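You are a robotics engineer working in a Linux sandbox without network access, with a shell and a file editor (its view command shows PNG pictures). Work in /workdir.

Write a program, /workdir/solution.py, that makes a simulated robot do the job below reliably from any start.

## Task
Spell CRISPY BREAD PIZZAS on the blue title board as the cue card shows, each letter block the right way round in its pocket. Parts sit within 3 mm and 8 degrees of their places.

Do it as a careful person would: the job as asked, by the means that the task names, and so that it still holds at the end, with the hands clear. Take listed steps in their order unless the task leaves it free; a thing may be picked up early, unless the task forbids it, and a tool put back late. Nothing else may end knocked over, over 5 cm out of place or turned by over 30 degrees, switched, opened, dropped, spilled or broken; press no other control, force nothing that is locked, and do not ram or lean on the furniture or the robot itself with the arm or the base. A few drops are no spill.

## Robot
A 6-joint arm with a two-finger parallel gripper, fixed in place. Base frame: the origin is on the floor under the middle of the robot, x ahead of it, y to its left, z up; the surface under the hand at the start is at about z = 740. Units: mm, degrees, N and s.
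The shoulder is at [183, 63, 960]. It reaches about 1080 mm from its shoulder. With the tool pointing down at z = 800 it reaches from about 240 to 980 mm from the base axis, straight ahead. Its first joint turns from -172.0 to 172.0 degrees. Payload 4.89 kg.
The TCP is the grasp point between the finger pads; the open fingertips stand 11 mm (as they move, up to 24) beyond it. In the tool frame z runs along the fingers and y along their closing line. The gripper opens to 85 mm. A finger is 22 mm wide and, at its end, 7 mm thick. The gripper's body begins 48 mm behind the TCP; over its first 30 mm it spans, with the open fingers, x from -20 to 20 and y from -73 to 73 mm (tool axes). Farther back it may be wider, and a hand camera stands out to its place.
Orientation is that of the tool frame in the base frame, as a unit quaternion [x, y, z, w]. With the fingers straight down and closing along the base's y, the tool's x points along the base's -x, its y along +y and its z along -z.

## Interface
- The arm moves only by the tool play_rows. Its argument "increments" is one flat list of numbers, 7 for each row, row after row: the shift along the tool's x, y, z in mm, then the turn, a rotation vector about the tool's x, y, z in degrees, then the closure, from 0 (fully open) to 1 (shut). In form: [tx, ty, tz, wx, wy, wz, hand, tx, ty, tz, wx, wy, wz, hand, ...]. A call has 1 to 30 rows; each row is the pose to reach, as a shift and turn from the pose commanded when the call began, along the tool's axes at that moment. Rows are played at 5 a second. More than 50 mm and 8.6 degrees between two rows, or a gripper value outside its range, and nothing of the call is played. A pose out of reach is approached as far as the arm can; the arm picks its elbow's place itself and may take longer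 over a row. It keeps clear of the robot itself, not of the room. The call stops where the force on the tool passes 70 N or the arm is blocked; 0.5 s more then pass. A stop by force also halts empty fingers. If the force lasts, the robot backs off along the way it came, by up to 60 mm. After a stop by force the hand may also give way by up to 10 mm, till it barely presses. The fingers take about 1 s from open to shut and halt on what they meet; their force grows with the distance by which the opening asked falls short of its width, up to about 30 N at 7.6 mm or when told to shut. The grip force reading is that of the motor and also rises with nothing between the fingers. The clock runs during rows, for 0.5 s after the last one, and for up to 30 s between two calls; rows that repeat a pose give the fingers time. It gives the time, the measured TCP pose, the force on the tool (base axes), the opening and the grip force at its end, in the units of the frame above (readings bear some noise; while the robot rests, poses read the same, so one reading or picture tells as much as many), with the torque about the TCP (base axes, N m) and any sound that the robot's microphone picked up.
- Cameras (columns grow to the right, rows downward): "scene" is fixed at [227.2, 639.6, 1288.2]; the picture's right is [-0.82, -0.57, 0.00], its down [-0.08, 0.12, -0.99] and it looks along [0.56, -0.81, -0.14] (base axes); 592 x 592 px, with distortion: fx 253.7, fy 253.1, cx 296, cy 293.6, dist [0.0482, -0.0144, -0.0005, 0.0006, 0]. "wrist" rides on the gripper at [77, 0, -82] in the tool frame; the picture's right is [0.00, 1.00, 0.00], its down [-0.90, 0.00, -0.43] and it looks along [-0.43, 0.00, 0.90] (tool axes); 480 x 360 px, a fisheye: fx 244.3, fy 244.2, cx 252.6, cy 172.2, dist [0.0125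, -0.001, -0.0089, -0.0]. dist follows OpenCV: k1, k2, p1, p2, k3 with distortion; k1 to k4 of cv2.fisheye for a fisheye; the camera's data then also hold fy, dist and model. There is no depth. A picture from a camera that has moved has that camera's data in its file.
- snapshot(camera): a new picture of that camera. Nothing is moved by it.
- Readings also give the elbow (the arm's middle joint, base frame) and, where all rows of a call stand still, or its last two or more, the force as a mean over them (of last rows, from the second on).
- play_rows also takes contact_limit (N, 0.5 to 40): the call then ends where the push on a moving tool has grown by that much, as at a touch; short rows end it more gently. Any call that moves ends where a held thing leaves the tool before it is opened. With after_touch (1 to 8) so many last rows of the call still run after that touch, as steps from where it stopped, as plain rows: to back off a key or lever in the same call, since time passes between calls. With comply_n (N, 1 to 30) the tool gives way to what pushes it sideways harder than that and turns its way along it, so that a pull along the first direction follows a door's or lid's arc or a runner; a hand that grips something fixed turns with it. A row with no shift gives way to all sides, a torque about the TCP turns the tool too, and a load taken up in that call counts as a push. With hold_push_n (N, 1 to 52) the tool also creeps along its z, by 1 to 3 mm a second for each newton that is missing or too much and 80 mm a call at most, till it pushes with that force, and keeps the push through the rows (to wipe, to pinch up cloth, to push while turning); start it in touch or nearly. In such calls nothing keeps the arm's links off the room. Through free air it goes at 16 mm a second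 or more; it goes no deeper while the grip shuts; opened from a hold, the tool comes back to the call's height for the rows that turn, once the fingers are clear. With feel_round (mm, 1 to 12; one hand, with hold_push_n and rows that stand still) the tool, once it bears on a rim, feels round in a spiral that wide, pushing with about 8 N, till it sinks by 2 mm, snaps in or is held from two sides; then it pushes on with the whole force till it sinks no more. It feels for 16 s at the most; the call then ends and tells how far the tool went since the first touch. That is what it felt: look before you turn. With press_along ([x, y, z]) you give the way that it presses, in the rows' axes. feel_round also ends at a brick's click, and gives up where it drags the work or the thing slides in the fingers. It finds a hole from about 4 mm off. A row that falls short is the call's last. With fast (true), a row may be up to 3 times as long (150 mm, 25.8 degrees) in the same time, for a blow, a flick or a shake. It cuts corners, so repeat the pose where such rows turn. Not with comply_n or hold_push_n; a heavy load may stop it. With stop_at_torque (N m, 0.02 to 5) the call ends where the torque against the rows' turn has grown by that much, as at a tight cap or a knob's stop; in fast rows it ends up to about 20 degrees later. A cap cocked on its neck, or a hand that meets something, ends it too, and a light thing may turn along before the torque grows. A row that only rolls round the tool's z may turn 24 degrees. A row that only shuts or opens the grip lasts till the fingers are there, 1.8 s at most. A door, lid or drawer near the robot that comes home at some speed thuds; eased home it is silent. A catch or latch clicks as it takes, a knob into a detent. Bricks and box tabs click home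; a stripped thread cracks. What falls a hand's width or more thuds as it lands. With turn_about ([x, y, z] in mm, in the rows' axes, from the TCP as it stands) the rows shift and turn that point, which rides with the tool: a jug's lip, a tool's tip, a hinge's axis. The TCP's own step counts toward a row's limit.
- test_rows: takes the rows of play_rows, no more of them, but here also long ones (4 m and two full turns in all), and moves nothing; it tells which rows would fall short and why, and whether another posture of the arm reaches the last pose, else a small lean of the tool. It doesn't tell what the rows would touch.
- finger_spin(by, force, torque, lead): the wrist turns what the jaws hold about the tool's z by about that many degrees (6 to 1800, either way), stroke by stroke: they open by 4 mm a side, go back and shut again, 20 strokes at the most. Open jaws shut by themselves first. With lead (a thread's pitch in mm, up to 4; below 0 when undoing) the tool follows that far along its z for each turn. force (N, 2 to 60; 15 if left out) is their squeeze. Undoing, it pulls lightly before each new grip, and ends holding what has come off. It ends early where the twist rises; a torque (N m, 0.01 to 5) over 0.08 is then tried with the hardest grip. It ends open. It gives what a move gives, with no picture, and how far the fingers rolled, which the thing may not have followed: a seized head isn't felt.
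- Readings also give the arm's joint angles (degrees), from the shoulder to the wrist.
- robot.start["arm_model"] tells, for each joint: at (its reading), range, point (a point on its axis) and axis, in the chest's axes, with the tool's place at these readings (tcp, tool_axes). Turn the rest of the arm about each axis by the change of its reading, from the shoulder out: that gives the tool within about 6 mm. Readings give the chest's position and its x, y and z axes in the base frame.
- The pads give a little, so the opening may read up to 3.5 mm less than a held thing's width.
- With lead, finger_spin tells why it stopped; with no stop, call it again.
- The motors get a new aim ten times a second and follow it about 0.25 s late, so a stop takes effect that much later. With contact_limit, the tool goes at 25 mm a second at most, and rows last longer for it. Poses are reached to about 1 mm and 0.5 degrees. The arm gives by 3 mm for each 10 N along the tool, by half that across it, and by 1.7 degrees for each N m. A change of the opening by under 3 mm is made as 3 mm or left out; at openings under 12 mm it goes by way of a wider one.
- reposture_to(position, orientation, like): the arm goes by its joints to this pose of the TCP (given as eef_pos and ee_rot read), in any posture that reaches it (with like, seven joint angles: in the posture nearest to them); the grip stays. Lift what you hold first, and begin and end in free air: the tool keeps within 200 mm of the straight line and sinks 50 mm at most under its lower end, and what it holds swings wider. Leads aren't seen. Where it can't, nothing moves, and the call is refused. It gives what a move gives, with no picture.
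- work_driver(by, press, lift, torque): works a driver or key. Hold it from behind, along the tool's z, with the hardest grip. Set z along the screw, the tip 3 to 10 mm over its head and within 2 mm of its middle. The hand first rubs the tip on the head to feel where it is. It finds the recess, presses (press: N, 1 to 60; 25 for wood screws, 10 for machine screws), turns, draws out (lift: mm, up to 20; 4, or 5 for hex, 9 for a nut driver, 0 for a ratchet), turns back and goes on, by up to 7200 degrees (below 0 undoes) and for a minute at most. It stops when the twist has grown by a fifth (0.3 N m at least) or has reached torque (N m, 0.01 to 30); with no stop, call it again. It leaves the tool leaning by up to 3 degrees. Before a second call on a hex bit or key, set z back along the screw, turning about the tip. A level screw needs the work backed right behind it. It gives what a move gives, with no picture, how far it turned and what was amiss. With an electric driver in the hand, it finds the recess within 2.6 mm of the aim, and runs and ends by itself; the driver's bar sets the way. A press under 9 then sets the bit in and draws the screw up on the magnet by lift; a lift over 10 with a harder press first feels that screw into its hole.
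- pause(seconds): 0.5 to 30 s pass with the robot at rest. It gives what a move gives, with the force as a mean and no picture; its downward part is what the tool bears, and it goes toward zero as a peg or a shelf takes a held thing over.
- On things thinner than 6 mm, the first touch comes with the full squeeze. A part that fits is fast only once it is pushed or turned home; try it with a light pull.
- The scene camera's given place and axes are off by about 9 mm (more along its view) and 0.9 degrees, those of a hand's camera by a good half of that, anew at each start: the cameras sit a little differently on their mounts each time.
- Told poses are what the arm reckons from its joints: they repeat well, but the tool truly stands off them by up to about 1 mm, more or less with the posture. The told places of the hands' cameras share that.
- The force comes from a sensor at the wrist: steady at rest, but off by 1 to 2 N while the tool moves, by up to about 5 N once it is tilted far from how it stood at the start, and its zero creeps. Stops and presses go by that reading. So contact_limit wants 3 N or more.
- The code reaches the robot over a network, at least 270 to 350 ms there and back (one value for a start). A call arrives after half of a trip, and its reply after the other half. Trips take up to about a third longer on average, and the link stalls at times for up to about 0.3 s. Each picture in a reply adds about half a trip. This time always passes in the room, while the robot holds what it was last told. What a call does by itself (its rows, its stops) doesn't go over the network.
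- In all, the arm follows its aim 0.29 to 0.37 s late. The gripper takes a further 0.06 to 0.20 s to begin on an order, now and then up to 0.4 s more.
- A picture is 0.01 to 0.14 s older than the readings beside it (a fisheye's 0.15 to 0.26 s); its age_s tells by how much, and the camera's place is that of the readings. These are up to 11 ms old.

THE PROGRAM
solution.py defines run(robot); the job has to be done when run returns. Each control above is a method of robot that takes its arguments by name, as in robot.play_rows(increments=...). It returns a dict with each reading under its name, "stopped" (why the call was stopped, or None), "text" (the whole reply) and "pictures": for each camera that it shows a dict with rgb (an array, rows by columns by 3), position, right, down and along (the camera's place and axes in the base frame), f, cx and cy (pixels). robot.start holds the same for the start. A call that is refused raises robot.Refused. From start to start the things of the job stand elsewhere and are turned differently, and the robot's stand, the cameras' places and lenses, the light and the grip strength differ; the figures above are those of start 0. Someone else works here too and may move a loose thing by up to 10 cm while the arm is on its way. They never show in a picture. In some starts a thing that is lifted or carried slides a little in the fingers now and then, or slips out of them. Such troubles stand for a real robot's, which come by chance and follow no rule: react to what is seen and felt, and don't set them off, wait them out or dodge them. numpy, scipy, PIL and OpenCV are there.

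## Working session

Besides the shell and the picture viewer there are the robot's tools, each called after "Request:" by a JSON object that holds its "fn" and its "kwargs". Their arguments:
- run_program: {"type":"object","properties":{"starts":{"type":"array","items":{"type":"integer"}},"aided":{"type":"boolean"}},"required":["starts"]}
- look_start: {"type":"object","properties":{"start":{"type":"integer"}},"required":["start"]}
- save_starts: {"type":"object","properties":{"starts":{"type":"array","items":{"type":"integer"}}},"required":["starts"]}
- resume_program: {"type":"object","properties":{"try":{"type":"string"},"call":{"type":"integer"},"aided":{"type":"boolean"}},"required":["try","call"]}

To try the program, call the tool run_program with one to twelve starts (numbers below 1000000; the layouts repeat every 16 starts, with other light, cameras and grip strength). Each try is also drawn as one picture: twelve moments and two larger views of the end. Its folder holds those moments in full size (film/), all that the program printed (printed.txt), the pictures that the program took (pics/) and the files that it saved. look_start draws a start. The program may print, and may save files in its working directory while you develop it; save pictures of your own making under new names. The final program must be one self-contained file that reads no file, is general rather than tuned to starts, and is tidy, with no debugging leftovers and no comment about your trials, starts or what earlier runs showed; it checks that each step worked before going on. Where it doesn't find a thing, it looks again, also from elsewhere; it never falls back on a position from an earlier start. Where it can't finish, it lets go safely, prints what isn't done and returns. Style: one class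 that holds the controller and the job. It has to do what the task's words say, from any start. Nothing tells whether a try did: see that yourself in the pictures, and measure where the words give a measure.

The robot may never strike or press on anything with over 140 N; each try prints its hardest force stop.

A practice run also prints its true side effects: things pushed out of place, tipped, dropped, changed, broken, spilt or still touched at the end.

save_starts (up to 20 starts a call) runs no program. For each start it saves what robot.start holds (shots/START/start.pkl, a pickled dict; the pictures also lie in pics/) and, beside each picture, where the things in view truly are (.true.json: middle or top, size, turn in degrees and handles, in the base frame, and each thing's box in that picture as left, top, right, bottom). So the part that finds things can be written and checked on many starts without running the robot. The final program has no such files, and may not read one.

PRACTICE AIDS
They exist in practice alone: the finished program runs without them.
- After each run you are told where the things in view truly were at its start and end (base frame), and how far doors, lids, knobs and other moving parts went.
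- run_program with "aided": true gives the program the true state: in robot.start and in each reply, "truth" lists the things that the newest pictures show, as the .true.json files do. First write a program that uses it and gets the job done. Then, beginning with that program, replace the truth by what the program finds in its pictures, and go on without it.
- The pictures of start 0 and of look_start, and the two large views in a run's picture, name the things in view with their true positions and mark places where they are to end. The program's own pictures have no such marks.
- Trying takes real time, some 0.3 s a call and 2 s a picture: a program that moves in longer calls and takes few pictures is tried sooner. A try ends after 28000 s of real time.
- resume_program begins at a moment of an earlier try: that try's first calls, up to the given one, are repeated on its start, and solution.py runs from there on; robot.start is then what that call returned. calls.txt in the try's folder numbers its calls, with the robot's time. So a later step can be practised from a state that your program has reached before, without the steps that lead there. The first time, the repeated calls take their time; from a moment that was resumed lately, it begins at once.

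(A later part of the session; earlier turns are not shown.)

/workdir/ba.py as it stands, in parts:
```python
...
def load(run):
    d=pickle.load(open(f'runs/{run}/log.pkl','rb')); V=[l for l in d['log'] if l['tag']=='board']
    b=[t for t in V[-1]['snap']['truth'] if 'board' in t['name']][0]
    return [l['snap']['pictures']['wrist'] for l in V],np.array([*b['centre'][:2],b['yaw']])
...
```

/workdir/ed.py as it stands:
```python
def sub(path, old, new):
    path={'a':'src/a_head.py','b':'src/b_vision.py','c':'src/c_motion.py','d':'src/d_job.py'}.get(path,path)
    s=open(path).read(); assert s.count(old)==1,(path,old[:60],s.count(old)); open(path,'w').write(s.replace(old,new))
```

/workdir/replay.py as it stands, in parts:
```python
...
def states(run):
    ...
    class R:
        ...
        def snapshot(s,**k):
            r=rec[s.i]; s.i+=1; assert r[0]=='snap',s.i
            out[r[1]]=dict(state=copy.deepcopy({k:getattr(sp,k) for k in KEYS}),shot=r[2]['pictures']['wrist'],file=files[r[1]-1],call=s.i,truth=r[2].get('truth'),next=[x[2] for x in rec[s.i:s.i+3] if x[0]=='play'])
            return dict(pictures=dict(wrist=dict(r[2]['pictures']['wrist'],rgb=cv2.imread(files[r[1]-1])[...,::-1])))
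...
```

```bash
cd /workdir && python3 lg.py 008_start18 008_start19 008_start22 008_start25 008_start27 008_start29 008_start30 2>&1 | cut -c1-700
```

```text
===== 008_start18
 > find_board () | fit_card -> True P([ 957.3 -104.8 823. ] y-79.5 t60.0)
 > cal True top 762.07 | adjust_mount -> True [-0.2 -1.9 2.4 -0.1 0.7 0.2] P([ 671.3 -117.4 762.1] y164.7 t0.0)
 > search () | fit_card -> True P([955.1 -98.8 823.1] y-80.3 t60.0) | obs(B - )9/21 | obs(- - RBPDCIZKTE)10/23 | obs(- - PZRASSAIOY)11/25 | search -> True
 > pick C:P([695.2 151. 753.1] y-169.3 t0.0) | obs(- - BRDCPIEK)12/27 | down None | obs(B H )13/32 held C [-0.2 -0.3 -0.2 0. 0. -0.8] | down 5.9 | obs(B H SA)14/36 held C [-0.1 -0.5 -0.2 0. 0. -0.7] | down 2.7 | obs(B - SA)15/40
 > pick R:P([ 651.8 -474.2 753.1] y164.3 t0.0) | obs(- - PZRASASI)16/42 | down None | obs(B H )17/47 held R [-1.1 -0.3 -0.4 0. -0. -0.7] | down 6.6 | obs(B H )18/51 held R [-0.7 -0.6 -0.4 0. -0. -0.6] | down 2.5 | obs(B - )19/55
 > pick R:P([632.3 183.9 753.1] y-10.4 t0.0) | obs(- - DPR)35/115 | down None | obs(B H )36/121 held R [ 0.2 -0.7 -0.1 0. -0. -0.9] | down 5.8 | obs(B H )37/125 held R [ 0.1 -0.6 -0.1 0. -0. -1. ] | down 2.3 | obs(B - )38/129
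 > pick A:P([ 740.9 -408. 753.1] y-104.9 t0.0) | obs(- - SOAAZ)42/142 | down None | obs(B H D)43/147 held A [ 0.1 -0.5 0.5 0. -0. -0.5] | down 6.0 | obs(B H D)44/151 held A [ 0.6 -0.4 0.5 0. -0. -0.4] | down 2.3 | obs(B - D)45/155
 > pick I:P([756.6 184.2 753.1] y-96.8 t0.0) | obs(- - TZI)52/179 | down None | obs(B H T)53/184 held I [-0.2 -0.6 0.2 0. -0. -0.6] | down 6.1 | obs(B H T)54/188 held I [-0.4 -0.4 0.2 0. -0. -0.6] | down None | obs(B - ZT)55/192
 > pick Z:P([757.9 121.8 753.1] y5.5 t0.0) | obs(- - Z)56/194 | down None
 > set_down () | obs(- H )57/199 held Z [ 1.3 -0.3 0.5 -0. 0. 0.3] | down 9.9
 > inspect () | obs(B - )70/249 | obs(B - )71/251 | obs(B - T)72/253 | inspect -> True
 cpu 19 sim 501.0 calls 254 pics 72
 plain: I2.3 S2.5 P2.6 YNone B2.4 ENone D2.3 PNone Z2.8 ZNone A4.2 S2.6
===== 008_start19
 > find_board () | fit_card -> True P([973.1 -29.2 823. ] y-76.7 t60.0)
 > cal True top 761.93 | adjust_mount -> True [-5. -0.5 3.3 -0. 0.3 -0.1] P([686.7 -56.3 761.9] y175.9 t0.0)
 > search () | fit_card -> True P([971. -31.9 822.9] y-76.7 t60.0) | obs(B - )9/23 | obs(- - ZPSARASYOI)10/25 | obs(- - RBDCPIZKTE)11/27 | search -> True
 > pick A:P([ 684.2 -301.2 752.9] y-55.6 t0.0) | obs(- - SOAAZ)39/132 | down None | obs(B H DZ)40/137 held A [-0.7 -0.1 0.2 0. -0. 0.2] | down 5.8 | obs(B H D)41/141 held A [-0.6 -0.3 0.2 0. -0. 0.1] | down None | obs(B - D)42/145
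 > pick P:P([697. 254.5 752.9] y-78.1 t0.0) | obs(- - IKP)46/158 | down None | obs(B H ZT)47/163 held P [-1.1 0.1 -1.1 -0. 0. 0.3] | down 6.0 | obs(B H ZT)48/167 held P [-1.2 -0. -1.1 0. 0. 0.2] | down 2.6 | obs(B - ZT)49/171
 > pick Z:P([760.4 162.4 752.9] y5.6 t0.0) | obs(- - Z)53/184 | down None
 > set_down () | obs(- H )54/189 held Z [-0.3 -0.1 -0.4 0. 0. 0.1] | down 10.0
 > pick S:P([ 715.4 -354.3 752.9] y-47.9 t0.0) | obs(- - OS)64/228 | down None
 > set_down () | obs(- H )65/233 held S [-1. 0.4 -1.4 -0. -0. 0.1] | down 10.1
 > inspect () | obs(B - O)69/250 | obs(B - O)70/252 | obs(B - T)71/254 | inspect -> True
 cpu 21 sim 546.0 calls 255 pics 71
 plain: CNone R2.5 INone S2.5 P3.0 YNone B2.7 RNone E2.9 D2.6 I2.4 Z2.4 ZNone A2.3 S2.5
===== 008_start22
 > find_board () | fit_card -> True P([999.6 -64.6 823. ] y-80.5 t60.0)
 > cal True top 761.64 | adjust_mount -> True [-4. -3.1 1.1 -0. 0.2 -0.5] P([769.1 -79.4 761.6] y-95.9 t0.0)
 > search () | fit_card -> True P([995.2 -64.9 822.6] y-80.0 t60.0) | obs(B - )9/22 | obs(- - BRDCPZITEK)10/24 | obs(- - PZRASSAIOY)11/26 | search -> True
 > pick C:P([738.5 197.6 752.6] y-176.1 t0.0) | obs(- - BRDCPIEK)12/28 | down None | obs(B H )13/33 held C [-2. -0.4 -0.2 -0. 0. -0. ] | down 5.8 | obs(B H )14/37 held C [-2.1 -0.5 -0.2 -0. 0. 0. ] | down None | obs(B - I)15/41
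 > pick R:P([679.6 236.6 752.6] y-16.9 t0.0) | obs(- - DPBR)16/43 | down None | obs(B H )17/48 held R [ 0.3 0.1 0.5 0. 0. -0.4] | down 6.4 | obs(B H )18/52 held R [ 0.5 -0.3 0.5 0. 0. -0.5] | down None | obs(B - I)19/56
 > pick I:P([855.8 128.1 752.6] y-15.3 t0.0) | obs(- - TEKZD)20/58 | down None
 > set_down () | obs(- H DZ)21/63 held T [-0.1 -0.4 0.2 -0. -0. -0.1] | down 10.0
 > pick I:P([804. 224. 752.6] y-103.5 t0.0) | obs(- - DZBEIP)22/68 | down None | obs(B H )23/73 held I [-0.9 -0.6 -0.5 0. -0. -0. ] | down 6.7 | obs(B H )24/77 held I [-1.2 -0.6 -0.5 0. -0. -0.1] | down 2.6 | obs(B - )25/81
 > pick B:P([672. 172.4 752.6] y-98.3 t0.0) | obs(- - DBZE)35/116 | down None | obs(B H T)36/121 held B [-0.9 -0.5 0. 0. -0. -0.1] | down 6.2 | obs(B H T)37/125 held B [-0.9 -0.5 0. -0. -0. -0.2] | down None | obs(B - TD)38/129
 > pick R:P([ 774.7 -435. 752.6] y-179.5 t0.0) | obs(- - ZRASI)39/131 | down None | obs(B H T)40/136 held R [-1.7 -0.2 0.9 0. 0. -0.4] | down 6.0 | obs(B H T)41/140 held R [-2.1 -0.7 0.9 -0. -0. -0.5] | down 2.5 | obs(B - T)42/144
 > pick E:P([862.7 186.1 752.6] y165.2 t0.0) | obs(- - ZKE)43/146 | down None | obs(B H )44/151 held E [-1.9 -0.3 0.1 -0. -0. -0. ] | down 6.1 | obs(B H )45/155 held E [-1.9 -0.3 0.1 -0. -0. 0.1] | down None | obs(B - )46/159
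 > pick A:P([ 843.2 -346.4 752.6] y-89.1 t0.0) | obs(- - ISOAAZ)47/161 | down None | obs(B H )48/166 held A [-0.2 -0.5 -0.1 0. -0. -0.4] | down 5.8 | obs(B H )49/170 held A [-0.5 -0.5 -0.1 0. -0. -0.2] | down None | obs(B - )50/174
 > pick D:P([732.1 141.5 752.6] y-95.0 t0.0) | obs(- - TDZP)51/176 | down None | obs(B H )52/181 held D [-1.2 -0.3 -0.1 0. -0. 0.2] | down 5.6 | obs(B H )53/185 held D [-1.6 -0.5 -0.1 0. -0. 0.2] | down None | obs(B - )54/189
 > pick P:P([744.4 259.9 752.6] y-84.8 t0.0) | obs(- - ZKP)55/191 | down None | obs(B H T)56/196 held P [-0.6 -0.6 -0.2 -0. -0. -0.2] | down 5.7 | obs(B H T)57/200 held P [-1. -0.3 -0.2 -0. -0. -0.1] | down 6.7 | obs(B H T)58/204 held P [-0.5 -0.6 -0.2 -0. -0. -0.3] | down 8.3 | obs(B H T)59/208 held P [-0.5 -0.6 -0.2 -0. -0. -0.3] | down 6.4 | obs(B H T)60/212 held P [-0.5 -0.4 -0.2 -0. -0. -0.3] | down 6.5 | obs(B H T)61/216 held P [-0.2 -0.7 -0.2 -0. -0. -0.3] | down 6.6 | obs(B H T)62/220 held P [-0.7 -0.6 -0.2 -0. -0. -0.3] | down None | obs(B - T)63/224 | plan_grip -> grip(side 0 pitch 10 gap 44 z 23.0 room 8.2)
 > pick I:P([ 899.4 -441.9 752.6] y-10.6 t0.0) | obs(- - SOI)64/226 | plan_grip -> grip(side 0 pitch 10 gap 44 z 23.0 room 8.2) | down None | obs(B H T)65/231 held I [ 0.9 -0.7 -0.5 0. 10. 0.5] | down 6.4 | obs(B H T)66/235 held I [ 0.8 -0.8 -0.4 0.1 10. 0.6] | down 2.9 | obs(B - TI)67/239 | obs(B - )68/242
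 > pick Z:P([ 718.1 -336.9 752.6] y-173.2 t0.0) | obs(- - Z)72/255 | down None | obs(B H )73/260 held Z [-1.7 -0.4 -1. -0. -0. 0.7] | down 6.1 | obs(B H )74/264 held Z [-1.7 -0.5 -1. -0. -0. 0.2] | down 2.4 | obs(B - )75/268
 > pick A:P([ 778.6 -373.4 752.6] y164.0 t0.0) | obs(- - ASO)76/270 | look_closely -> None
 > pick A:P([ 818.9 -313.2 752.6] y170.4 t0.0) | obs(- - AS)77/272 | down None | obs(B H )78/277 held A [-0.7 -0.5 -0.6 0. -0. -0.2] | down 5.9 | obs(B H )79/281 held A [-0.8 -0.2 -0.6 -0. -0. -0.2] | down None | obs(B - )80/285
 > pick S:P([ 839.6 -411.2 752.6] y-81.3 t0.0) | obs(- - SO)81/287 | down None | obs(B H )82/292 held S [-0.5 -0.6 0.9 0. 0. 0.4] | down 6.2 | obs(B H )83/296 held S [-0.6 -0.5 0.9 0. 0. 0.3] | down None | obs(B - )84/300
 > inspect () | obs(B - T)85/302 | obs(B - )86/304 | obs(B - T)87/306 | inspect -> True
 cpu 23 sim 615.3 calls 307 pics 87
 plain: SNone P3.0 Y3.4 Z2.5
===== 008_start25
 > find_board () | fit_card -> True P([1006.7 -182.7 823. ] y-87.6 t60.0)
 > cal True top 761.47 | adjust_mount -> True [-1.8 2.9 7.9 0.1 0.5 -0.2] P([ 773.5 -224. 761.5] y-94.7 t0.0)
 > search () | fit_card -> True P([1005. -180. 822.5] y-87.9 t60.0) | obs(B - )9/22 | obs(- - BRDCPIZEKT)10/24 | obs(- - PZRASSAIOY)11/26 | search -> True
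 > pick C:P([690.6 63.1 752.5] y-170.1 t0.0) | obs(- - BRDCPIEK)12/28 | down None | obs(B H I)13/33 held C [-1.9 -0.5 0.2 -0. 0. 0.2] | down 5.9 | obs(B H I)14/37 held C [-1.9 -0.7 0.2 -0. 0. 0.1] | down 2.3 | obs(B - I)15/41
 > pick I:P([813.7 6.3 752.5] y-9.4 t0.0) | obs(- - IZKET)19/54 | down None
 > set_down () | obs(- H D)20/59 held T [ 0.5 0.3 -0.1 -0. -0. 0.3] | down 10.2
 > pick I:P([752.4 95.9 752.5] y-97.7 t0.0) | obs(- - ZBEIP)21/65 | down None | obs(B H )22/70 held I [-0.4 -0.6 -0.7 -0. -0. 0.1] | down 6.5 | obs(B H )23/74 held I [-0.3 -0.6 -0.7 -0. -0. -0. ] | down 2.9 | obs(B - )24/78
 > pick S:P([ 752.8 -467.9 752.5] y-174.8 t0.0) | obs(- - PZRASSY)25/80 | down None | obs(B H )26/85 held S [-1.2 -0.8 1.2 0. -0. 0.6] | down 5.8 | obs(B H )27/89 held S [-1.7 -0.7 1.2 0. -0. 0.6] | down None | obs(B - )28/93
 > pick P:P([ 681.6 -554.3 752.5] y-103.8 t0.0) | obs(- - RIPSZ)29/95 | down None | obs(B H )30/100 held P [-1.1 -0.7 -0.2 -0. -0. -0.3] | down 6.2 | obs(B H )31/104 held P [-1.1 -0.7 -0.2 -0. -0. -0.2] | down 2.4 | obs(B - )32/108 | plan_grip -> grip(side 180 pitch 10 gap 44 z 23.0 room 8.2)
 > pick Y:P([ 878.3 -480.6 752.5] y172.9 t0.0) | obs(- - ASOYI)33/110 | plan_grip -> grip(side 180 pitch 10 gap 44 z 23.0 room 8.2) | down None | obs(B H )34/115 held Y [ -1.6 -0.5 -0.8 -0. -10. 0.3] | down 6.3 | obs(B H )35/119 held Y [ -1.4 -0.3 -0.8 -0.1 -10. 0.6] | down 2.8 | obs(B - )36/123
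 > pick B:P([626.5 30.8 752.5] y-92.4 t0.0) | obs(- - DBZE)37/125 | down None | obs(B H T)38/130 held B [ 0.3 -0.7 -0.4 0. -0. -0.3] | down 6.5 | obs(B H T)39/134 held B [-0. -0.6 -0.4 0. -0. -0.1] | down None | obs(B - T)40/138
 > pick R:P([ 741.1 -587.3 752.5] y178.1 t0.0) | obs(- - ZRASI)41/140 | down None | obs(B H )42/145 held R [-1.1 -0.3 0.6 -0. -0. -0.6] | down 6.3 | obs(B H )43/149 held R [-1.7 -0.5 0.6 -0. -0. -0.5] | down None | obs(B - )44/153
 > pick E:P([816.7 64. 752.5] y170.8 t0.0) | obs(- - ZKE)45/155 | down None | obs(B H )46/160 held E [-1. -0.4 0.1 -0. -0. 0. ] | down 6.2 | obs(B H )47/164 held E [-0.6 -0.3 0.1 -0. -0. -0. ] | down None | obs(B - )48/168
 > pick A:P([ 811.3 -502.8 752.5] y-91.0 t0.0) | obs(- - ISOAAZ)49/170 | down None | obs(B H )50/175 held A [ 0.1 -0.6 0.4 0. -0. -0.1] | down 5.9 | obs(B H )51/179 held A [-0.6 -0.5 0.4 0. -0. 0.1] | down 2.5 | obs(B - )52/183
 > pick D:P([691.1 3.6 752.5] y-89.2 t0.0) | obs(- - TDP)53/185 | down None | obs(B H )54/190 held D [-0.1 -0.4 -0.8 -0. -0. -0. ] | down 6.0 | obs(B H )55/194 held D [-0. -0.6 -0.8 -0. -0. -0.1] | down None | obs(B - )56/198
 > pick P:P([690.3 126.5 752.5] y-79.0 t0.0) | obs(- - KP)57/200 | down None | obs(B H T)58/205 held P [-1.4 -0.4 -0.2 -0. -0. 0. ] | down 6.1 | obs(B H T)59/209 held P [-1. -0.5 -0.2 -0. -0. -0.1] | down 6.0 | obs(B H T)60/213 held P [-1. -0.6 -0.2 -0. -0. -0.3] | down 7.5 | obs(B H T)61/217 held P [-1.1 -0.3 -0.2 -0. -0. -0.2] | down 6.5 | obs(B H T)62/221 held P [-1.3 -0.6 -0.2 -0. -0. -0.4] | down 6.8 | obs(B H T)63/225 held P [-1.2 -0.6 -0.2 -0. -0. -0.2] | down 6.9 | obs(B H T)64/229 held P [-0.9 -0.4 -0.2 -0. -0. -0.4] | down 2.3 | obs(B - T)65/233 | plan_grip -> grip(side 180 pitch 25 gap 44 z 23.0 room 5.3)
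 > pick I:P([ 864.1 -600.2 752.5] y-12.7 t0.0) | obs(- - IOS)66/236 | plan_grip -> grip(side 180 pitch 25 gap 44 z 23.0 room 5.4) | down None | obs(B H )67/244 held I [-2.3 -0.6 -1.8 0.1 25. 0.5] | down 4.8 | obs(B - I)68/248 | obs(B - )69/250
 > pick Z:P([ 686.1 -489.3 752.5] y-174.9 t0.0) | obs(- - Z)73/263 | down None | obs(B H )74/268 held Z [-1.5 -0.6 -0.2 -0. -0. 0. ] | down 6.4 | obs(B H )75/272 held Z [-1.7 -0.5 -0.2 -0. -0. 0.1] | down 2.7 | obs(B - )76/276
 > pick A:P([ 745.5 -527.9 752.5] y162.3 t0.0) | obs(- - ASO)77/278 | down None | obs(B H )78/283 held A [-1.8 -0.6 0.7 0. -0. 0.1] | down 6.3 | obs(B H )79/287 held A [-2.1 -0.1 0.7 -0. -0. -0.1] | down 2.8 | obs(B - )80/291 | plan_grip -> grip(side 0 pitch 10 gap 44 z 23.0 room 8.2)
 > pick S:P([ 806.1 -566.4 752.5] y-83.7 t0.0) | obs(- - OS)81/294 | plan_grip -> grip(side 0 pitch 10 gap 44 z 23.0 room 8.2) | down None | obs(B H )82/300 held S [ 1. 0. -0.6 0. 10. 0.5] | down 5.9 | obs(B H )83/304 held S [ 0.8 -0.1 -0.6 0.1 10. 0.6] | down 8.6 | obs(B H )84/308 held S [ 0.4 0.5 -0.5 0. 10. 0.5] | down None | obs(B - )85/312
 > inspect () | obs(B - )86/315 | obs(B - R)87/317 | obs(B - )88/319 | obs(B - )89/321 | inspect -> True
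 cpu 25 sim 651.4 calls 322 pics 89
 plain: RNone Z2.5
===== 008_start27
 > find_board () | fit_card -> True P([1076.5 -107.5 823. ] y-91.5 t60.0)
 > cal True top 762.15 | adjust_mount -> True [ -2.1 -2.1 -10.3 0.4 -0.3 0.3] P([ 804. -114.4 762.2] y3.7 t0.0)
 > search () | fit_card -> True P([1072.1 -114.5 823.2] y-91.6 t60.0) | obs(B - )9/21 | obs(- - RBPDCIZKET)10/23 | obs(- - PZRASSAIOY)11/25 | search -> True
 > pick S:P([ 775.2 -312.8 753.2] y-177.9 t0.0) | obs(- - PZRASSY)21/64 | down None | obs(B H TEZDB)22/70 held S [ 0.1 0. -0.1 -0. 0. 1. ] | down 6.3 | obs(B H TEZDB)23/74 held S [ 0.6 -0.1 -0.1 -0. 0. 0.7] | down 2.5 | obs(B - TEZD)24/78
 > pick P:P([752.6 188.2 753.1] y-77.9 t0.0) | obs(- - ZEBKP)25/81 | down None | obs(B H ETZD)26/87 held P [ 0.5 0.9 0.4 -0. 0. -0.4] | down 6.2 | obs(B H TEZD)27/91 held P [ 0.3 0.4 0.4 -0. -0. -0.3] | down None | obs(B - TEZD)28/95
 > pick B:P([691.6 93.9 753.2] y-91.4 t0.0) | obs(- - DTBZEK)32/111 | down None | obs(B H DZ)33/117 held B [ 0.4 0.2 -0.1 -0. -0. 0.3] | down 6.4 | obs(B H DZ)34/121 held B [ 0.1 0.4 -0.1 -0. 0. 0.1] | down 2.5 | obs(B - DZ)35/125
 > pick R:P([ 756.7 -432.6 753.1] y175.6 t0.0) | obs(- - PZRASI)36/128 | down None | obs(B H DZ)37/134 held R [-0.5 0.3 -0.4 -0. 0. -0.2] | down 6.6 | obs(B H TZDZ)38/138 held R [-0.5 0.5 -0.4 -0. 0. -0.3] | down None | obs(B - TZDZ)39/142
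 > pick A:P([ 832.2 -349.6 753.2] y-93.8 t0.0) | obs(- - ISPOAAZ)43/158 | down None | STOP 163 stopped in row 8: the held thing left the tool; the commanded pose is now the measured one [840.1, -174.5, 818.0] [0.3, -0.5, 0.1] 17.6 | ! deliver RuntimeError('a block slipped out of the fingers')
 > search () | obs(B - DA)44/166 | search -> True
 > pick A:P([ 838.8 -193.9 771.2] y82.6 t0.0) | obs(B - A)45/168 | down None | obs(B H TZD)46/173 held A [-0.7 0.3 -0. 0. 0. -0.1] | down 6.5 | obs(B H TZD)47/177 held A [-1. 0.3 -0. 0. 0. -0.2] | down None | obs(B - TZD)48/181
 > pick P:P([ 698.6 -394.7 753.2] y-106.3 t0.0) | obs(- - IPSOZ)52/197 | down None | obs(B H Z)53/203 held P [-0. 0.3 0.2 -0. 0. -0.1] | down 6.1 | obs(B H Z)54/207 held P [-0.2 0.3 0.2 -0. 0. -0.1] | down None | obs(B - Z)55/211 | plan_grip -> grip(side 0 pitch 10 gap 44 z 23.0 room 8.2)
 > pick I:P([ 882.4 -449.5 753.1] y-15.1 t0.0) | obs(- - SOI)56/214 | plan_grip -> grip(side 0 pitch 10 gap 44 z 23.0 room 8.2) | down None | obs(B H ZA)57/219 held I [ 0.6 0.6 -0.9 0. 10. 0.1] | down 2.5 | obs(B - ZA)58/223
 > pick Z:P([ 709.3 -333. 753.1] y-178.1 t0.0) | obs(- - Z)59/225 | down None | obs(B H A)60/231 held Z [-0.5 0.2 -0.7 -0. -0. -0.4] | down 6.1 | obs(B H A)61/235 held Z [-0.6 0.5 -0.7 -0. 0. -0.5] | down None | obs(B - A)62/239
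 > pick A:P([ 766. -374.1 753.1] y159.1 t0.0) | obs(- - ASO)66/253 | down None | obs(B H )67/259 held A [-0. 0.5 1. 0. 0. -0.2] | down 6.8 | obs(B H )68/263 held A [-0.1 0.2 1. 0. 0. -0.3] | down 2.6 | obs(B - )69/267
 > pick S:P([ 824.2 -413.7 753.2] y-86.3 t0.0) | obs(- - SO)70/270 | down None | obs(B H TO)71/276 held S [ 0.2 -0.1 0.2 -0. 0. 0.1] | down 6.3 | obs(B H O)72/280 held S [-0.3 0.5 0.2 -0. 0. -0. ] | down None | obs(B - O)73/284
 > inspect () | obs(B - )74/286 | obs(B - T)75/288 | obs(B - )76/290 | obs(B - )77/292 | inspect -> True
 cpu 25 sim 643.7 calls 294 pics 77
 plain: C4.1 R2.3 I4.9 Y2.6 E3.1 DNone ZNone
===== 008_start29
 > find_board () | fit_card -> True P([ 930.5 -212.5 823. ] y-77.6 t60.0)
 > cal True top 761.94 | adjust_mount -> True [-0.7 2.8 1.5 0. -0.1 0.1] P([ 666. -229.2 761.9] y-84.7 t0.0)
 > search () | fit_card -> True P([ 933.7 -214.5 822.9] y-77.9 t60.0) | obs(B - )9/22 | obs(- - RBPCDIZKET)10/24 | obs(- - ZPSARASYOI)11/26 | search -> True
 > pick C:P([653. 43.5 752.9] y-162.9 t0.0) | obs(- - BRDCPIE)12/28 | down None | obs(B H )13/33 held C [-0.1 0.5 0.3 0. -0. -0.3] | down 6.1 | obs(B H )14/37 held C [-0.1 0.4 0.3 0. -0. 0.1] | down None | obs(B - D)15/41
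 > pick I:P([712.3 83. 752.9] y-91.2 t0.0) | obs(- - DTBZEIP)19/55 | down None | obs(B H )20/60 held I [-0.8 0.5 -0.1 -0. -0. -0.4] | down 6.2 | obs(B H )21/64 held I [-0.9 0.6 -0.1 -0. -0. -0.2] | down None | obs(B - )22/68
 > pick S:P([ 692.8 -457.5 752.9] y-164.9 t0.0) | obs(- - PZRASSY)23/70 | down None | obs(B H )24/75 held S [ 0.6 0.6 0.1 -0. -0. -0.1] | down 5.8 | obs(B H )25/79 held S [ 0.7 0.5 0.1 -0. -0. 0.3] | down None | obs(B - )26/83
 > pick P:P([ 638.1 -555. 752.9] y-93.6 t0.0) | obs(- - RIPSZ)27/85 | down None | obs(B H )28/90 held P [ 0.5 0.3 0.4 -0. -0. -0.2] | down 5.7 | obs(B H )29/94 held P [-1.2 0.4 0.4 -0. -0. -0.3] | down None | obs(B - )30/98
 > pick Y:P([ 818.8 -448. 752.9] y-176.7 t0.0) | obs(- - ASOYI)31/100 | down None | obs(B H )32/105 held Y [ 0.4 0.7 0.6 -0. -0. -0.2] | down 6.3 | obs(B H )33/109 held Y [ 0.5 0.4 0.6 0. -0. 0.1] | down None | obs(B - )34/113
 > pick B:P([594.7 3.9 752.9] y-85.5 t0.0) | obs(- - DTBZEK)35/115 | down None | obs(B H )36/120 held B [-1.1 0.3 0. 0. -0. -0.1] | down 6.0 | obs(B H )37/124 held B [-1.1 0.2 0. 0. -0. -0.2] | down None | obs(B - )38/128
 > pick R:P([ 702.1 -577.1 752.9] y-171.8 t0.0) | obs(- - ZRASI)39/130 | down None | obs(B H )40/135 held R [ 0.7 0.6 0.3 0. -0. -0.6] | down 6.6 | obs(B H )41/139 held R [ 0.4 0.7 0.3 0. -0. -0.5] | down None | obs(B - )42/143
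 > pick E:P([778.3 60.5 752.9] y178.2 t0.0) | obs(- - ZKET)43/145 | down None | obs(B H )44/150 held E [-1.1 0.1 0.2 0. -0. -0.3] | down 5.9 | obs(B H )45/154 held E [-1.2 0.1 0.2 0. -0. -0.2] | down 2.4 | obs(B - )46/158
 > pick A:P([ 756.7 -481.2 752.9] y-81.1 t0.0) | obs(- - ISOAAZ)47/160 | down None | obs(B H )48/165 held A [-0.6 0.5 0.4 0. -0. -0.4] | down 6.4 | obs(B H )49/169 held A [-0.7 0.5 0.4 -0. -0. -0.2] | down None | obs(B - )50/173
 > pick D:P([661. -15.6 752.9] y-82.0 t0.0) | obs(- - TDP)51/175 | down None | obs(B H )52/180 held D [-1.1 0.5 0.7 0. -0. -0.1] | down 6.7 | obs(B H )53/184 held D [-0.8 0.1 0.7 0. -0. 0. ] | down None | obs(B - )54/188
 > pick P:P([645.3 105. 752.9] y-71.8 t0.0) | obs(- - KP)55/190 | down None | obs(B H )56/195 held P [-0.8 0.9 0.7 -0. 0. -0.4] | down 6.0 | obs(B H )57/199 held P [-1.1 0.4 0.7 -0. 0. -0.2] | down 5.5 | obs(B - )58/203 | plan_grip -> grip(side 180 pitch 15 gap 44 z 23.0 room 7.2)
 > pick I:P([ 826.1 -568.1 752.9] y-2.7 t0.0) | obs(- - IOS)59/207 | plan_grip -> grip(side 180 pitch 15 gap 44 z 23.0 room 7.2) | down None | obs(B H )60/215 held I [-1.3 0.3 -0.5 -0. 15. -0.2] | down 6.2 | obs(B H )61/219 held I [-1.4 0.7 -0.5 -0. 15. -0.4] | down None | obs(B - )62/223
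 > pick Z:P([718.4 19.2 752.9] y12.0 t0.0) | obs(- - KTZ)63/226 | down None | obs(B H )64/232 held Z [-2.1 0.4 0.1 -0. -0. -0.3] | down 6.0 | obs(B H )65/236 held Z [-1.7 0.5 0.1 -0. -0. -0.3] | down None | obs(B - )66/240
 > pick Z:P([ 632.2 -490.2 752.9] y-165.1 t0.0) | obs(- - Z)67/242 | down None | obs(B H )68/247 held Z [ 0.7 0.6 0.4 0. -0. -0.3] | down 6.4 | obs(B H )69/251 held Z [ 0.6 0.5 0.4 0. -0. -0.3] | down None | obs(B - )70/255
 > pick A:P([ 696.8 -517.5 752.9] y172.0 t0.0) | obs(- - AS)71/257 | down None | obs(B H )72/262 held A [ 0.6 0.7 1.3 0. -0. -0. ] | down 6.9 | obs(B H )73/266 held A [ 0.7 0.7 1.3 0. -0. -0.1] | down 2.5 | obs(B - )74/270
 > pick S:P([ 762.8 -545.2 752.9] y-73.1 t0.0) | obs(- - SO)75/272 | down None | obs(B H )76/277 held S [-0.1 0.4 -1.1 -0. 0. 0.1] | down 6.8 | obs(B H )77/281 held S [-0.8 0.2 -1.1 -0. -0. 0.1] | down None | obs(B - )78/285
 > inspect () | obs(B - )79/287 | obs(B - )80/289 | obs(B - )81/291 | obs(B - )82/293 | inspect -> True
 cpu 21 sim 582.6 calls 294 pics 82
 plain: RNone
===== 008_start30
 > find_board () | fit_card -> True P([ 987.2 -146.7 823. ] y-89.7 t60.0)
 > cal True top 761.74 | adjust_mount -> True [ 2.2 2.6 5.4 0.5 -0.6 -0.2] P([ 759.1 -183.1 761.7] y-86.9 t0.0)
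 > search () | fit_card -> True P([ 983.2 -149.7 822.7] y-89.1 t60.0) | obs(B - )9/22 | obs(- - BRDCPZITEK)10/24 | obs(- - PZRASSAIOY)11/26 | search -> True
 > pick C:P([741.5 88.1 752.7] y-175.7 t0.0) | obs(- - BRDCPIEK)12/28 | down None | obs(B H Z)13/33 held C [ 0.2 -0.3 -0.2 0. 0. -0. ] | down 6.6 | obs(B H Z)14/37 held C [ 0.1 -0.4 -0.2 0. 0. -0. ] | down None | obs(B - Z)15/41
 > pick I:P([807.5 114.4 752.7] y-103.1 t0.0) | obs(- - DTBZEIP)19/54 | down None | obs(B H )20/59 held I [-0.8 -0.2 -0.2 0. -0. -0.3] | down 6.6 | obs(B H )21/63 held I [-0.7 0.1 -0.2 0. -0. -0.4] | down 2.6 | obs(B - )22/67
 > pick S:P([ 800.2 -396.3 752.7] y-176.3 t0.0) | obs(- - PZRASSY)23/69 | down None | obs(B H )24/74 held S [ 1.1 -0.6 -0.5 -0. 0. -0.1] | down 6.0 | obs(B H )25/78 held S [ 0.8 -0.2 -0.5 -0. 0. -0.1] | down None | obs(B - )26/82
 > pick P:P([ 727.8 -481.7 752.7] y-104.6 t0.0) | obs(- - RIPSZ)27/84 | down None | obs(B H )28/89 held P [-0.5 -1.1 1.3 0. -0. -0.3] | down None | obs(B - )29/93 | plan_grip -> grip(side 180 pitch 15 gap 44 z 23.0 room 7.2)
 > pick Y:P([ 925.4 -411.2 752.7] y172.5 t0.0) | obs(- - ASOYI)30/95 | plan_grip -> grip(side 180 pitch 15 gap 44 z 23.0 room 7.2) | down None | obs(B H )31/101 held Y [ -0.6 -0.4 0.8 0.1 -15. -0.6] | down 3.8 | obs(B - )32/105
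 > pick B:P([675.1 62.6 752.7] y-98.0 t0.0) | obs(- - DTBZEK)33/107 | down None | obs(B H D)34/112 held B [-0.5 -0.4 -0.7 0. -0. -0.6] | down 6.1 | obs(B H D)35/116 held B [-0.9 -0.1 -0.7 0. -0. -0.5] | down 6.2 | obs(B H D)36/120 held B [-0.9 0. -0.7 0. -0. -0.5] | down 8.2 | obs(B H D)37/124 held B [-0.6 -0.1 -0.7 0. -0. -0.4] | down 5.5 | obs(B - D)38/128
 > pick R:P([ 787.2 -516.1 752.7] y177.5 t0.0) | obs(- - ZRAI)39/130 | down None | obs(B H D)40/135 held R [-0.2 -0.3 -0.4 0. -0. -0.7] | down 6.1 | obs(B H )41/139 held R [-0. -0.6 -0.4 0. -0. -1. ] | down None | obs(B - D)42/143
 > pick E:P([867.3 77.5 752.7] y165.5 t0.0) | obs(- - ZKET)43/145 | down None | obs(B H )44/150 held E [-0. -0.2 0.5 -0. -0. -0.4] | down 6.3 | obs(B H )45/154 held E [-0. -0.1 0.5 -0. -0. -0.6] | down 2.7 | obs(B - )46/158
 > pick A:P([ 858. -431.4 752.7] y-92.0 t0.0) | obs(- - ISOAAZ)47/160 | down None | obs(B H )48/165 held A [ 0.1 -0.1 -0.3 0. -0. -0.4] | down 6.3 | obs(B H )49/169 held A [-0.1 -0.1 -0.3 0. -0. -0.4] | down None | obs(B - )50/173
 > pick D:P([735.5 32.4 752.7] y-95.0 t0.0) | obs(- - TDP)51/175 | down None | obs(B H )52/180 held D [-0.5 -0.3 0.2 -0. 0. -0.9] | down 6.3 | obs(B H )53/184 held D [-0.7 -0.7 0.2 -0. 0. -0.8] | down 2.3 | obs(B - )54/188
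 > pick P:P([747.2 150.5 752.7] y-84.2 t0.0) | obs(- - KP)55/190 | down None | obs(B H T)56/195 held P [-1.1 -0.1 0.8 -0. -0. -0.8] | down 6.0 | obs(B H T)57/199 held P [-1.5 -0. 0.8 -0. 0. -0.8] | down None | obs(B - T)58/203 | plan_grip -> grip(side 180 pitch 25 gap 44 z 23.0 room 5.3)
 > pick I:P([ 909.5 -530. 752.7] y-13.4 t0.0) | obs(- - OIS)59/207 | plan_grip -> grip(side 180 pitch 25 gap 44 z 23.0 room 5.3) | down None | obs(B H )60/215 held I [-1. -0.4 -1.1 -0. 25. -0.1] | down 3.3 | obs(B - )61/219
 > pick Z:P([ 734.4 -416.6 752.7] y-176.1 t0.0) | obs(- - Z)65/232 | down None | obs(B H )66/237 held Z [ 0.2 -0.5 -0.1 -0. -0. -0.3] | down 6.6 | obs(B H )67/241 held Z [ 0.1 0.1 -0.1 -0. -0. -0.5] | down 2.6 | obs(B - )68/245
 > pick A:P([ 792.6 -455.9 752.7] y161.1 t0.0) | obs(- - ASO)69/247 | down None | obs(B H )70/252 held A [ 0.8 -0.4 0.3 0. -0. -0.6] | down 2.7 | obs(B - )71/256 | plan_grip -> grip(side 0 pitch 10 gap 44 z 23.0 room 8.2)
 > pick S:P([ 852.4 -495.7 752.7] y-84.0 t0.0) | obs(- - OS)72/259 | plan_grip -> grip(side 0 pitch 10 gap 44 z 23.0 room 8.2) | down None | obs(B H )73/265 held S [ 0.7 0.1 0.4 -0. 10. -0.3] | down 2.9 | obs(B - )74/269
 > inspect () | obs(B - T)75/272 | obs(B - )76/274 | obs(B - T)77/276 | obs(B - )78/278 | inspect -> True
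 cpu 21 sim 552.7 calls 279 pics 78
 plain: R5.3 Z2.9
```

```bash
cd /workdir && python3 lg.py 008_start24 2>&1 | cut -c1-1100 | head -24; wc -l runs/008_start24/log.txt
```

```text
===== 008_start24
 > find_board () | fit_card -> True P([1049.6 -33.3 823. ] y-97.0 t60.0)
 > calibrate () | adjust_mount -> True [-0.6 -1.2 5.3 -0.2 -0.4 -0.3] P([ 854.8 -129.2 762. ] y-91.9 t0.0) | down 12.3 | touch_board -> True top 762.24 | adjust_mount -> False [-0.6 -1.2 5.3 -0.2 -0.4 -0.3] P([ 826.9 -116.7 762.2] y-92.8 t0.0)
 > find_board () | adjust_mount -> True [-0.6 -1.4 5.1 -0.2 -0.3 -0.2] P([ 826.6 -116.6 762. ] y-92.7 t0.0) | down 12.4 | touch_board -> True top 762.35 | adjust_mount -> True [-0.4 -1.4 4.8 -0.3 -0.4 -0.2] P([ 826.7 -116.7 762.4] y-92.7 t0.0)
 > search () | fit_card -> True P([1048. -36.9 823.4] y-97.1 t60.0) | obs(B - )15/39 | obs(- - BRDCPZITEK)16/41 | obs(- - ZPSARASYOI)17/43 | search -> True
 > pick C:P([756. 142.7 753.4] y-176.6 t0.0) | obs(- - BRDCPIEK)18/45 | down None | obs(B H T)19/50 held C [ 0.7 -0.1 -4.2 0. 0. 0. ] | down 6.0 | obs(B H T)20/54 held C [ 0.7 0.1 -4.2 -0. 0. -0. ] | down None | obs(B - T)21/58
 > pick I:P([871.9 70.5 753.4] y-16.2 t0.0) | obs(- - IZKET)25/71 | down None
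 > set_down () | obs(- H D)26/76 held T [ 0.6 0.5 -0. 0. 0. 0.1] | down 9.8
 > pick I:P([821.3 168.1 753.4] y-104.1 t0.0) | obs(- - DZBEIP)27/82 | down None | obs(B H )28/87 held I [-0.6 -0. -0.2 0. -0. -0.1] | down 6.0 | obs(B H )29/91 held I [-0.9 0.1 -0.2 0. -0. -0.2] | down None | obs(B - )30/95
 > pick P:P([762.3 203.1 753.4] y-85.5 t0.0) | obs(- - ZBEKP)34/108 | down None | obs(B H )35/113 held P [-0.8 -0.4 -3.5 -0. 0. -0.2] | down 6.0 | obs(B H )36/117 held P [-0.6 -0.1 -3.5 -0. 0. -0.2] | down None | obs(B - )37/121
 > pick A:P([ 770.8 -357.9 753.4] y-80.4 t0.0) | obs(- - ISPOAAZ)50/167 | down None | obs(B H )51/172 held A [-0.3 -0.2 -0.4 0. -0. -0.5] | down 6.3 | obs(B H )52/176 held A [-0.8 -0.2 -0.4 0. -0. -0.4] | down None | obs(B - )53/180
 > pick P:P([ 649.9 -433.7 753.4] y-92.9 t0.0) | obs(- - IPSZ)57/193 | down None | obs(B H T)58/198 held P [-1. -0.1 0.4 -0. -0. -0.5] | down 6.2 | obs(B H T)59/202 held P [-1.1 0.1 0.4 -0. -0. -0.7] | down 6.0 | obs(B H T)60/206 held P [-1. -0.2 0.4 -0. -0. -0.4] | down 8.4 | obs(B H T)61/210 held P [-0.7 -0.1 0.4 -0. -0. -0.4] | down 6.4 | STOP 213 stopped in row 1: the held thing left the tool; the commanded pose is now the measured one [759.6, -19.4, 818.3] [0.1, 0.2, -0.5] 17.6 | ! deliver RuntimeError('a block slipped out of the fingers')
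 > search () | obs(B - PT)62/216 | search -> True | plan_grip -> grip(side 180 pitch 15 gap 44 z 23.0 room 9.1)
 > pick P:P([758.5 -28.2 771.1] y-91.9 t18.5) | obs(B - PT)63/218 | plan_grip -> grip(side 180 pitch 15 gap 44 z 23.0 room 7.9) | down None | obs(B H T)64/223 held P [ -0.7 -0.1 -0.3 0. -15. -0.2] | down 3.0 | obs(B - T)65/227
 > pick I:P([ 840.4 -445.3 753.4] y-1.3 t0.0) | obs(- - OIS)66/230 | down None | obs(B H T)67/236 held I [ 0.6 0. -4.6 0. -0. -0. ] | down 6.4 | obs(B H T)68/240 held I [ 0.1 -0. -4.6 -0. -0. -0.1] | down None | obs(B - T)69/244
 > pick Z:P([ 645.7 -368.2 753.4] y-165.0 t0.0) | obs(- - Z)73/257 | down None | obs(B H )74/262 held Z [-1.2 0.1 -0.4 -0. -0. -0.3] | down 6.2 | obs(B H )75/266 held Z [-1. -0.4 -0.4 -0. -0. -0.2] | down None | obs(B - )76/270
 > pick A:P([ 709.7 -396.3 753.4] y172.7 t0.0) | obs(- - AS)77/272 | down None | obs(B H )78/277 held A [-0.6 -0.2 0.7 0. -0. 0. ] | down 6.3 | obs(B H )79/281 held A [-0.1 -0. 0.7 0. -0. 0.2] | down 2.9 | obs(B - )80/285
 > pick S:P([ 776.2 -422.8 753.4] y-72.9 t0.0) | obs(- - SO)81/287 | down None | obs(B H )82/292 held S [-1.1 -0.1 -0.2 0. -0. 0.2] | down 5.9 | obs(B H )83/296 held S [-1.4 -0.3 -0.2 -0. -0. 0. ] | down 6.0 | obs(B H )84/300 held S [-1.3 -0.3 -0.2 -0. -0. 0.1] | down 6.9 | obs(B H )85/304 held S [-1.3 -0.1 -0.2 -0. -0. 0.4] | down None | obs(B - S)86/308 | obs(B - S)87/310 | obs(B - S)88/313
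 > pick S:P([ 750.4 -209.2 765.4] y-92.5 t0.0) | obs(B - S)89/316 | down None | obs(B H )90/321 held S [-0.8 -0.3 0.2 0. 0. 0.1] | down 8.6 | obs(B H )91/325 held S [-0.8 -0.2 0.2 0. 0. 0.1] | down 8.6 | obs(B H )92/329 held S [-0.9 -0. 0.2 0. 0. 0.1] | down 8.5 | obs(B H )93/333 held S [-0.7 -0.1 0.2 0. 0. -0. ] | down 8.5 | obs(B H )94/337 held S [-1. -0. 0.2 0. 0. 0.1] | down 8.4 | obs(B H )95/341 held S [-1.2 -0.2 0.2 0. 0. -0. ] | down 8.4 | obs(B H )96/345 held S [-1.2 -0. 0.2 0. 0. 0. ] | down 8.3 | obs(B H )97/349 held S [-1. 0. 0.2 0. 0. 0. ] | down 6.8
 > set_down () | obs(- H )98/353 held S [-1.2 0.1 0.2 0. 0. 0.4] | down 9.7
 > pick S:P([ 656.2 -203.2 749.1] y-92.9 t0.1) | obs(- - S)99/358 | down None | obs(B H )100/363 held S [-0.2 -0. 0.1 -0. 0. 0. ] | down 8.6 | obs(B H )101/367 held S [-0.3 -0. 0.1 -0. 0. 0.2] | down 8.5 | obs(B H )102/371 held S [ 0. 0.1 0.1 -0. 0. -0. ] | down 8.6 | obs(B H )103/375 held S [-0.5 0. 0.1 -0. 0. 0.1] | down 8.6 | obs(B H )104/379 held S [-0.1 -0. 0.1 -0. 0. 0.1] | down 8.4 | obs(B H )105/383 held S [-0.4 -0. 0.1 -0. 0. 0. ] | down 8.4 | obs(B H )106/387 held S [-0.5 -0.3 0.1 -0. 0. 0.1] | down 8.5 | obs(B H )107/391 held S [-0.2 -0.3 0.1 -0. 0. 0.1] | down 6.6
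 > set_down () | obs(- H )108/395 held S [-0.6 -0.2 0.1 -0. 0. 0.3] | down 10.0
 > pick S:P([ 656. -203.3 749.4] y-93.0 t0.3) | obs(- - S)109/400 | down None | obs(B H )110/405 held S [ 0.1 -0. 0.3 -0. 0. 0.1] | down 8.6 | obs(B H )111/409 held S [-0.1 -0.3 0.3 -0. 0. 0.2] | down 8.6 | obs(B H )112/413 held S [-1.1 -0.4 0.3 -0. 0. 0.3] | down 8.1 | obs(B H )113/417 held S [ 0.1 0. 0.3 -0. 0. 0.1] | down 8.3 | obs(B H )114/421 held S [-0.5 -0.1 0.3 -0. 0. 0.4] | down 8.3 | obs(B H )115/425 held S [-0.2 -0.2 0.3 -0. 0. -0. ] | down 8.3 | obs(B H )116/429 held S [-0.9 -0.2 0.3 -0. 0. 0.2] | down 8.4 | obs(B H )117/433 held S [-0.6 -0.3 0.3 -0. 0. 0.2] | down 7.0
 > set_down () | obs(- H )118/437 held S [-0.8 -0.2 0.3 -0. 0. 0.5] | down 9.9
2450 runs/008_start24/log.txt
```

View /workdir/runs/008_start24/film.png

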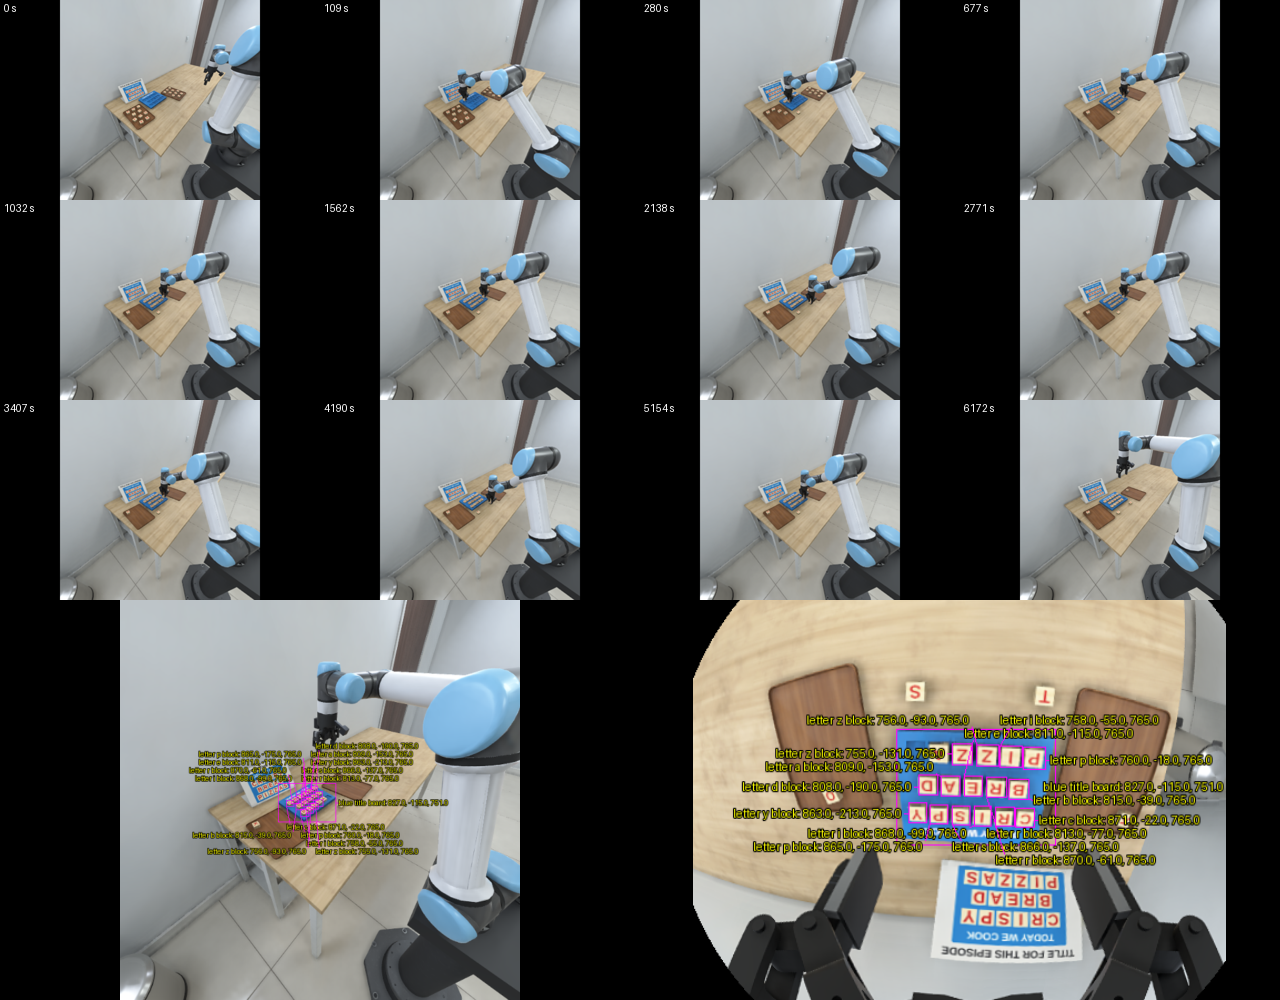

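```bash
cd /workdir && python3 - <<'EOF'
from ed import sub
sub('replay.py',"            r=rec[s.i]; s.i+=1; assert r[0]=='snap',s.i\n","            r=rec[s.i]; s.i+=1; assert r[0]=='snap' and r[1]<130,s.i\n")
EOF
(python3 replay.py 008_start18 008_start22 008_start27 008_start30 & python3 replay.py 008_start19 008_start25 008_start29 008_start24; wait) 2>&1 | grep -v "title is\|Setback"; ls runs/008_start29 shots | head -30; python3 - <<'EOF'
import json,glob
f=glob.glob('/workdir/shots/*/pics/*scene.true.json')[0]; print(str(json.load(open(f)))[:500])
EOF
```

```text
008_start18 72
008_start22 87
008_start27 77
008_start30 78
008_start19 71
008_start25 89
008_start29 82
replay diverged 008_start24 489
008_start24 129
runs/008_start29:
calls.txt
film
film.png
log.txt
pics
printed.txt
rec.pkl
solution.py
states.pkl

shots:
0
1
10
11
12
13
14
15
2
3
4
5
6
7
8
9
{'time_s': 0.0, 'things': [{'name': 'blue title board', 'centre': [686.0, -57.0, 751.0], 'size': [256.0, 210.0, 22.0], 'yaw': 176.0, 'tilt': 0, 'foot_top_z': [740.0, 762.0], 'box': [249, 341, 335, 395]}, {'name': 'letter c block', 'centre': [698.0, 191.0, 753.0], 'size': [30.0, 30.0, 18.0], 'yaw': -170.0, 'tilt': 0, 'foot_top_z': [744.0, 762.0], 'box': [222, 385, 236, 398]}, {'name': 'letter r block', 'centre': [673.0, -411.0, 753.0], 'size': [30.0, 30.0, 18.0], 'yaw': -146.0, 'tilt': 0, 'foot_t
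```

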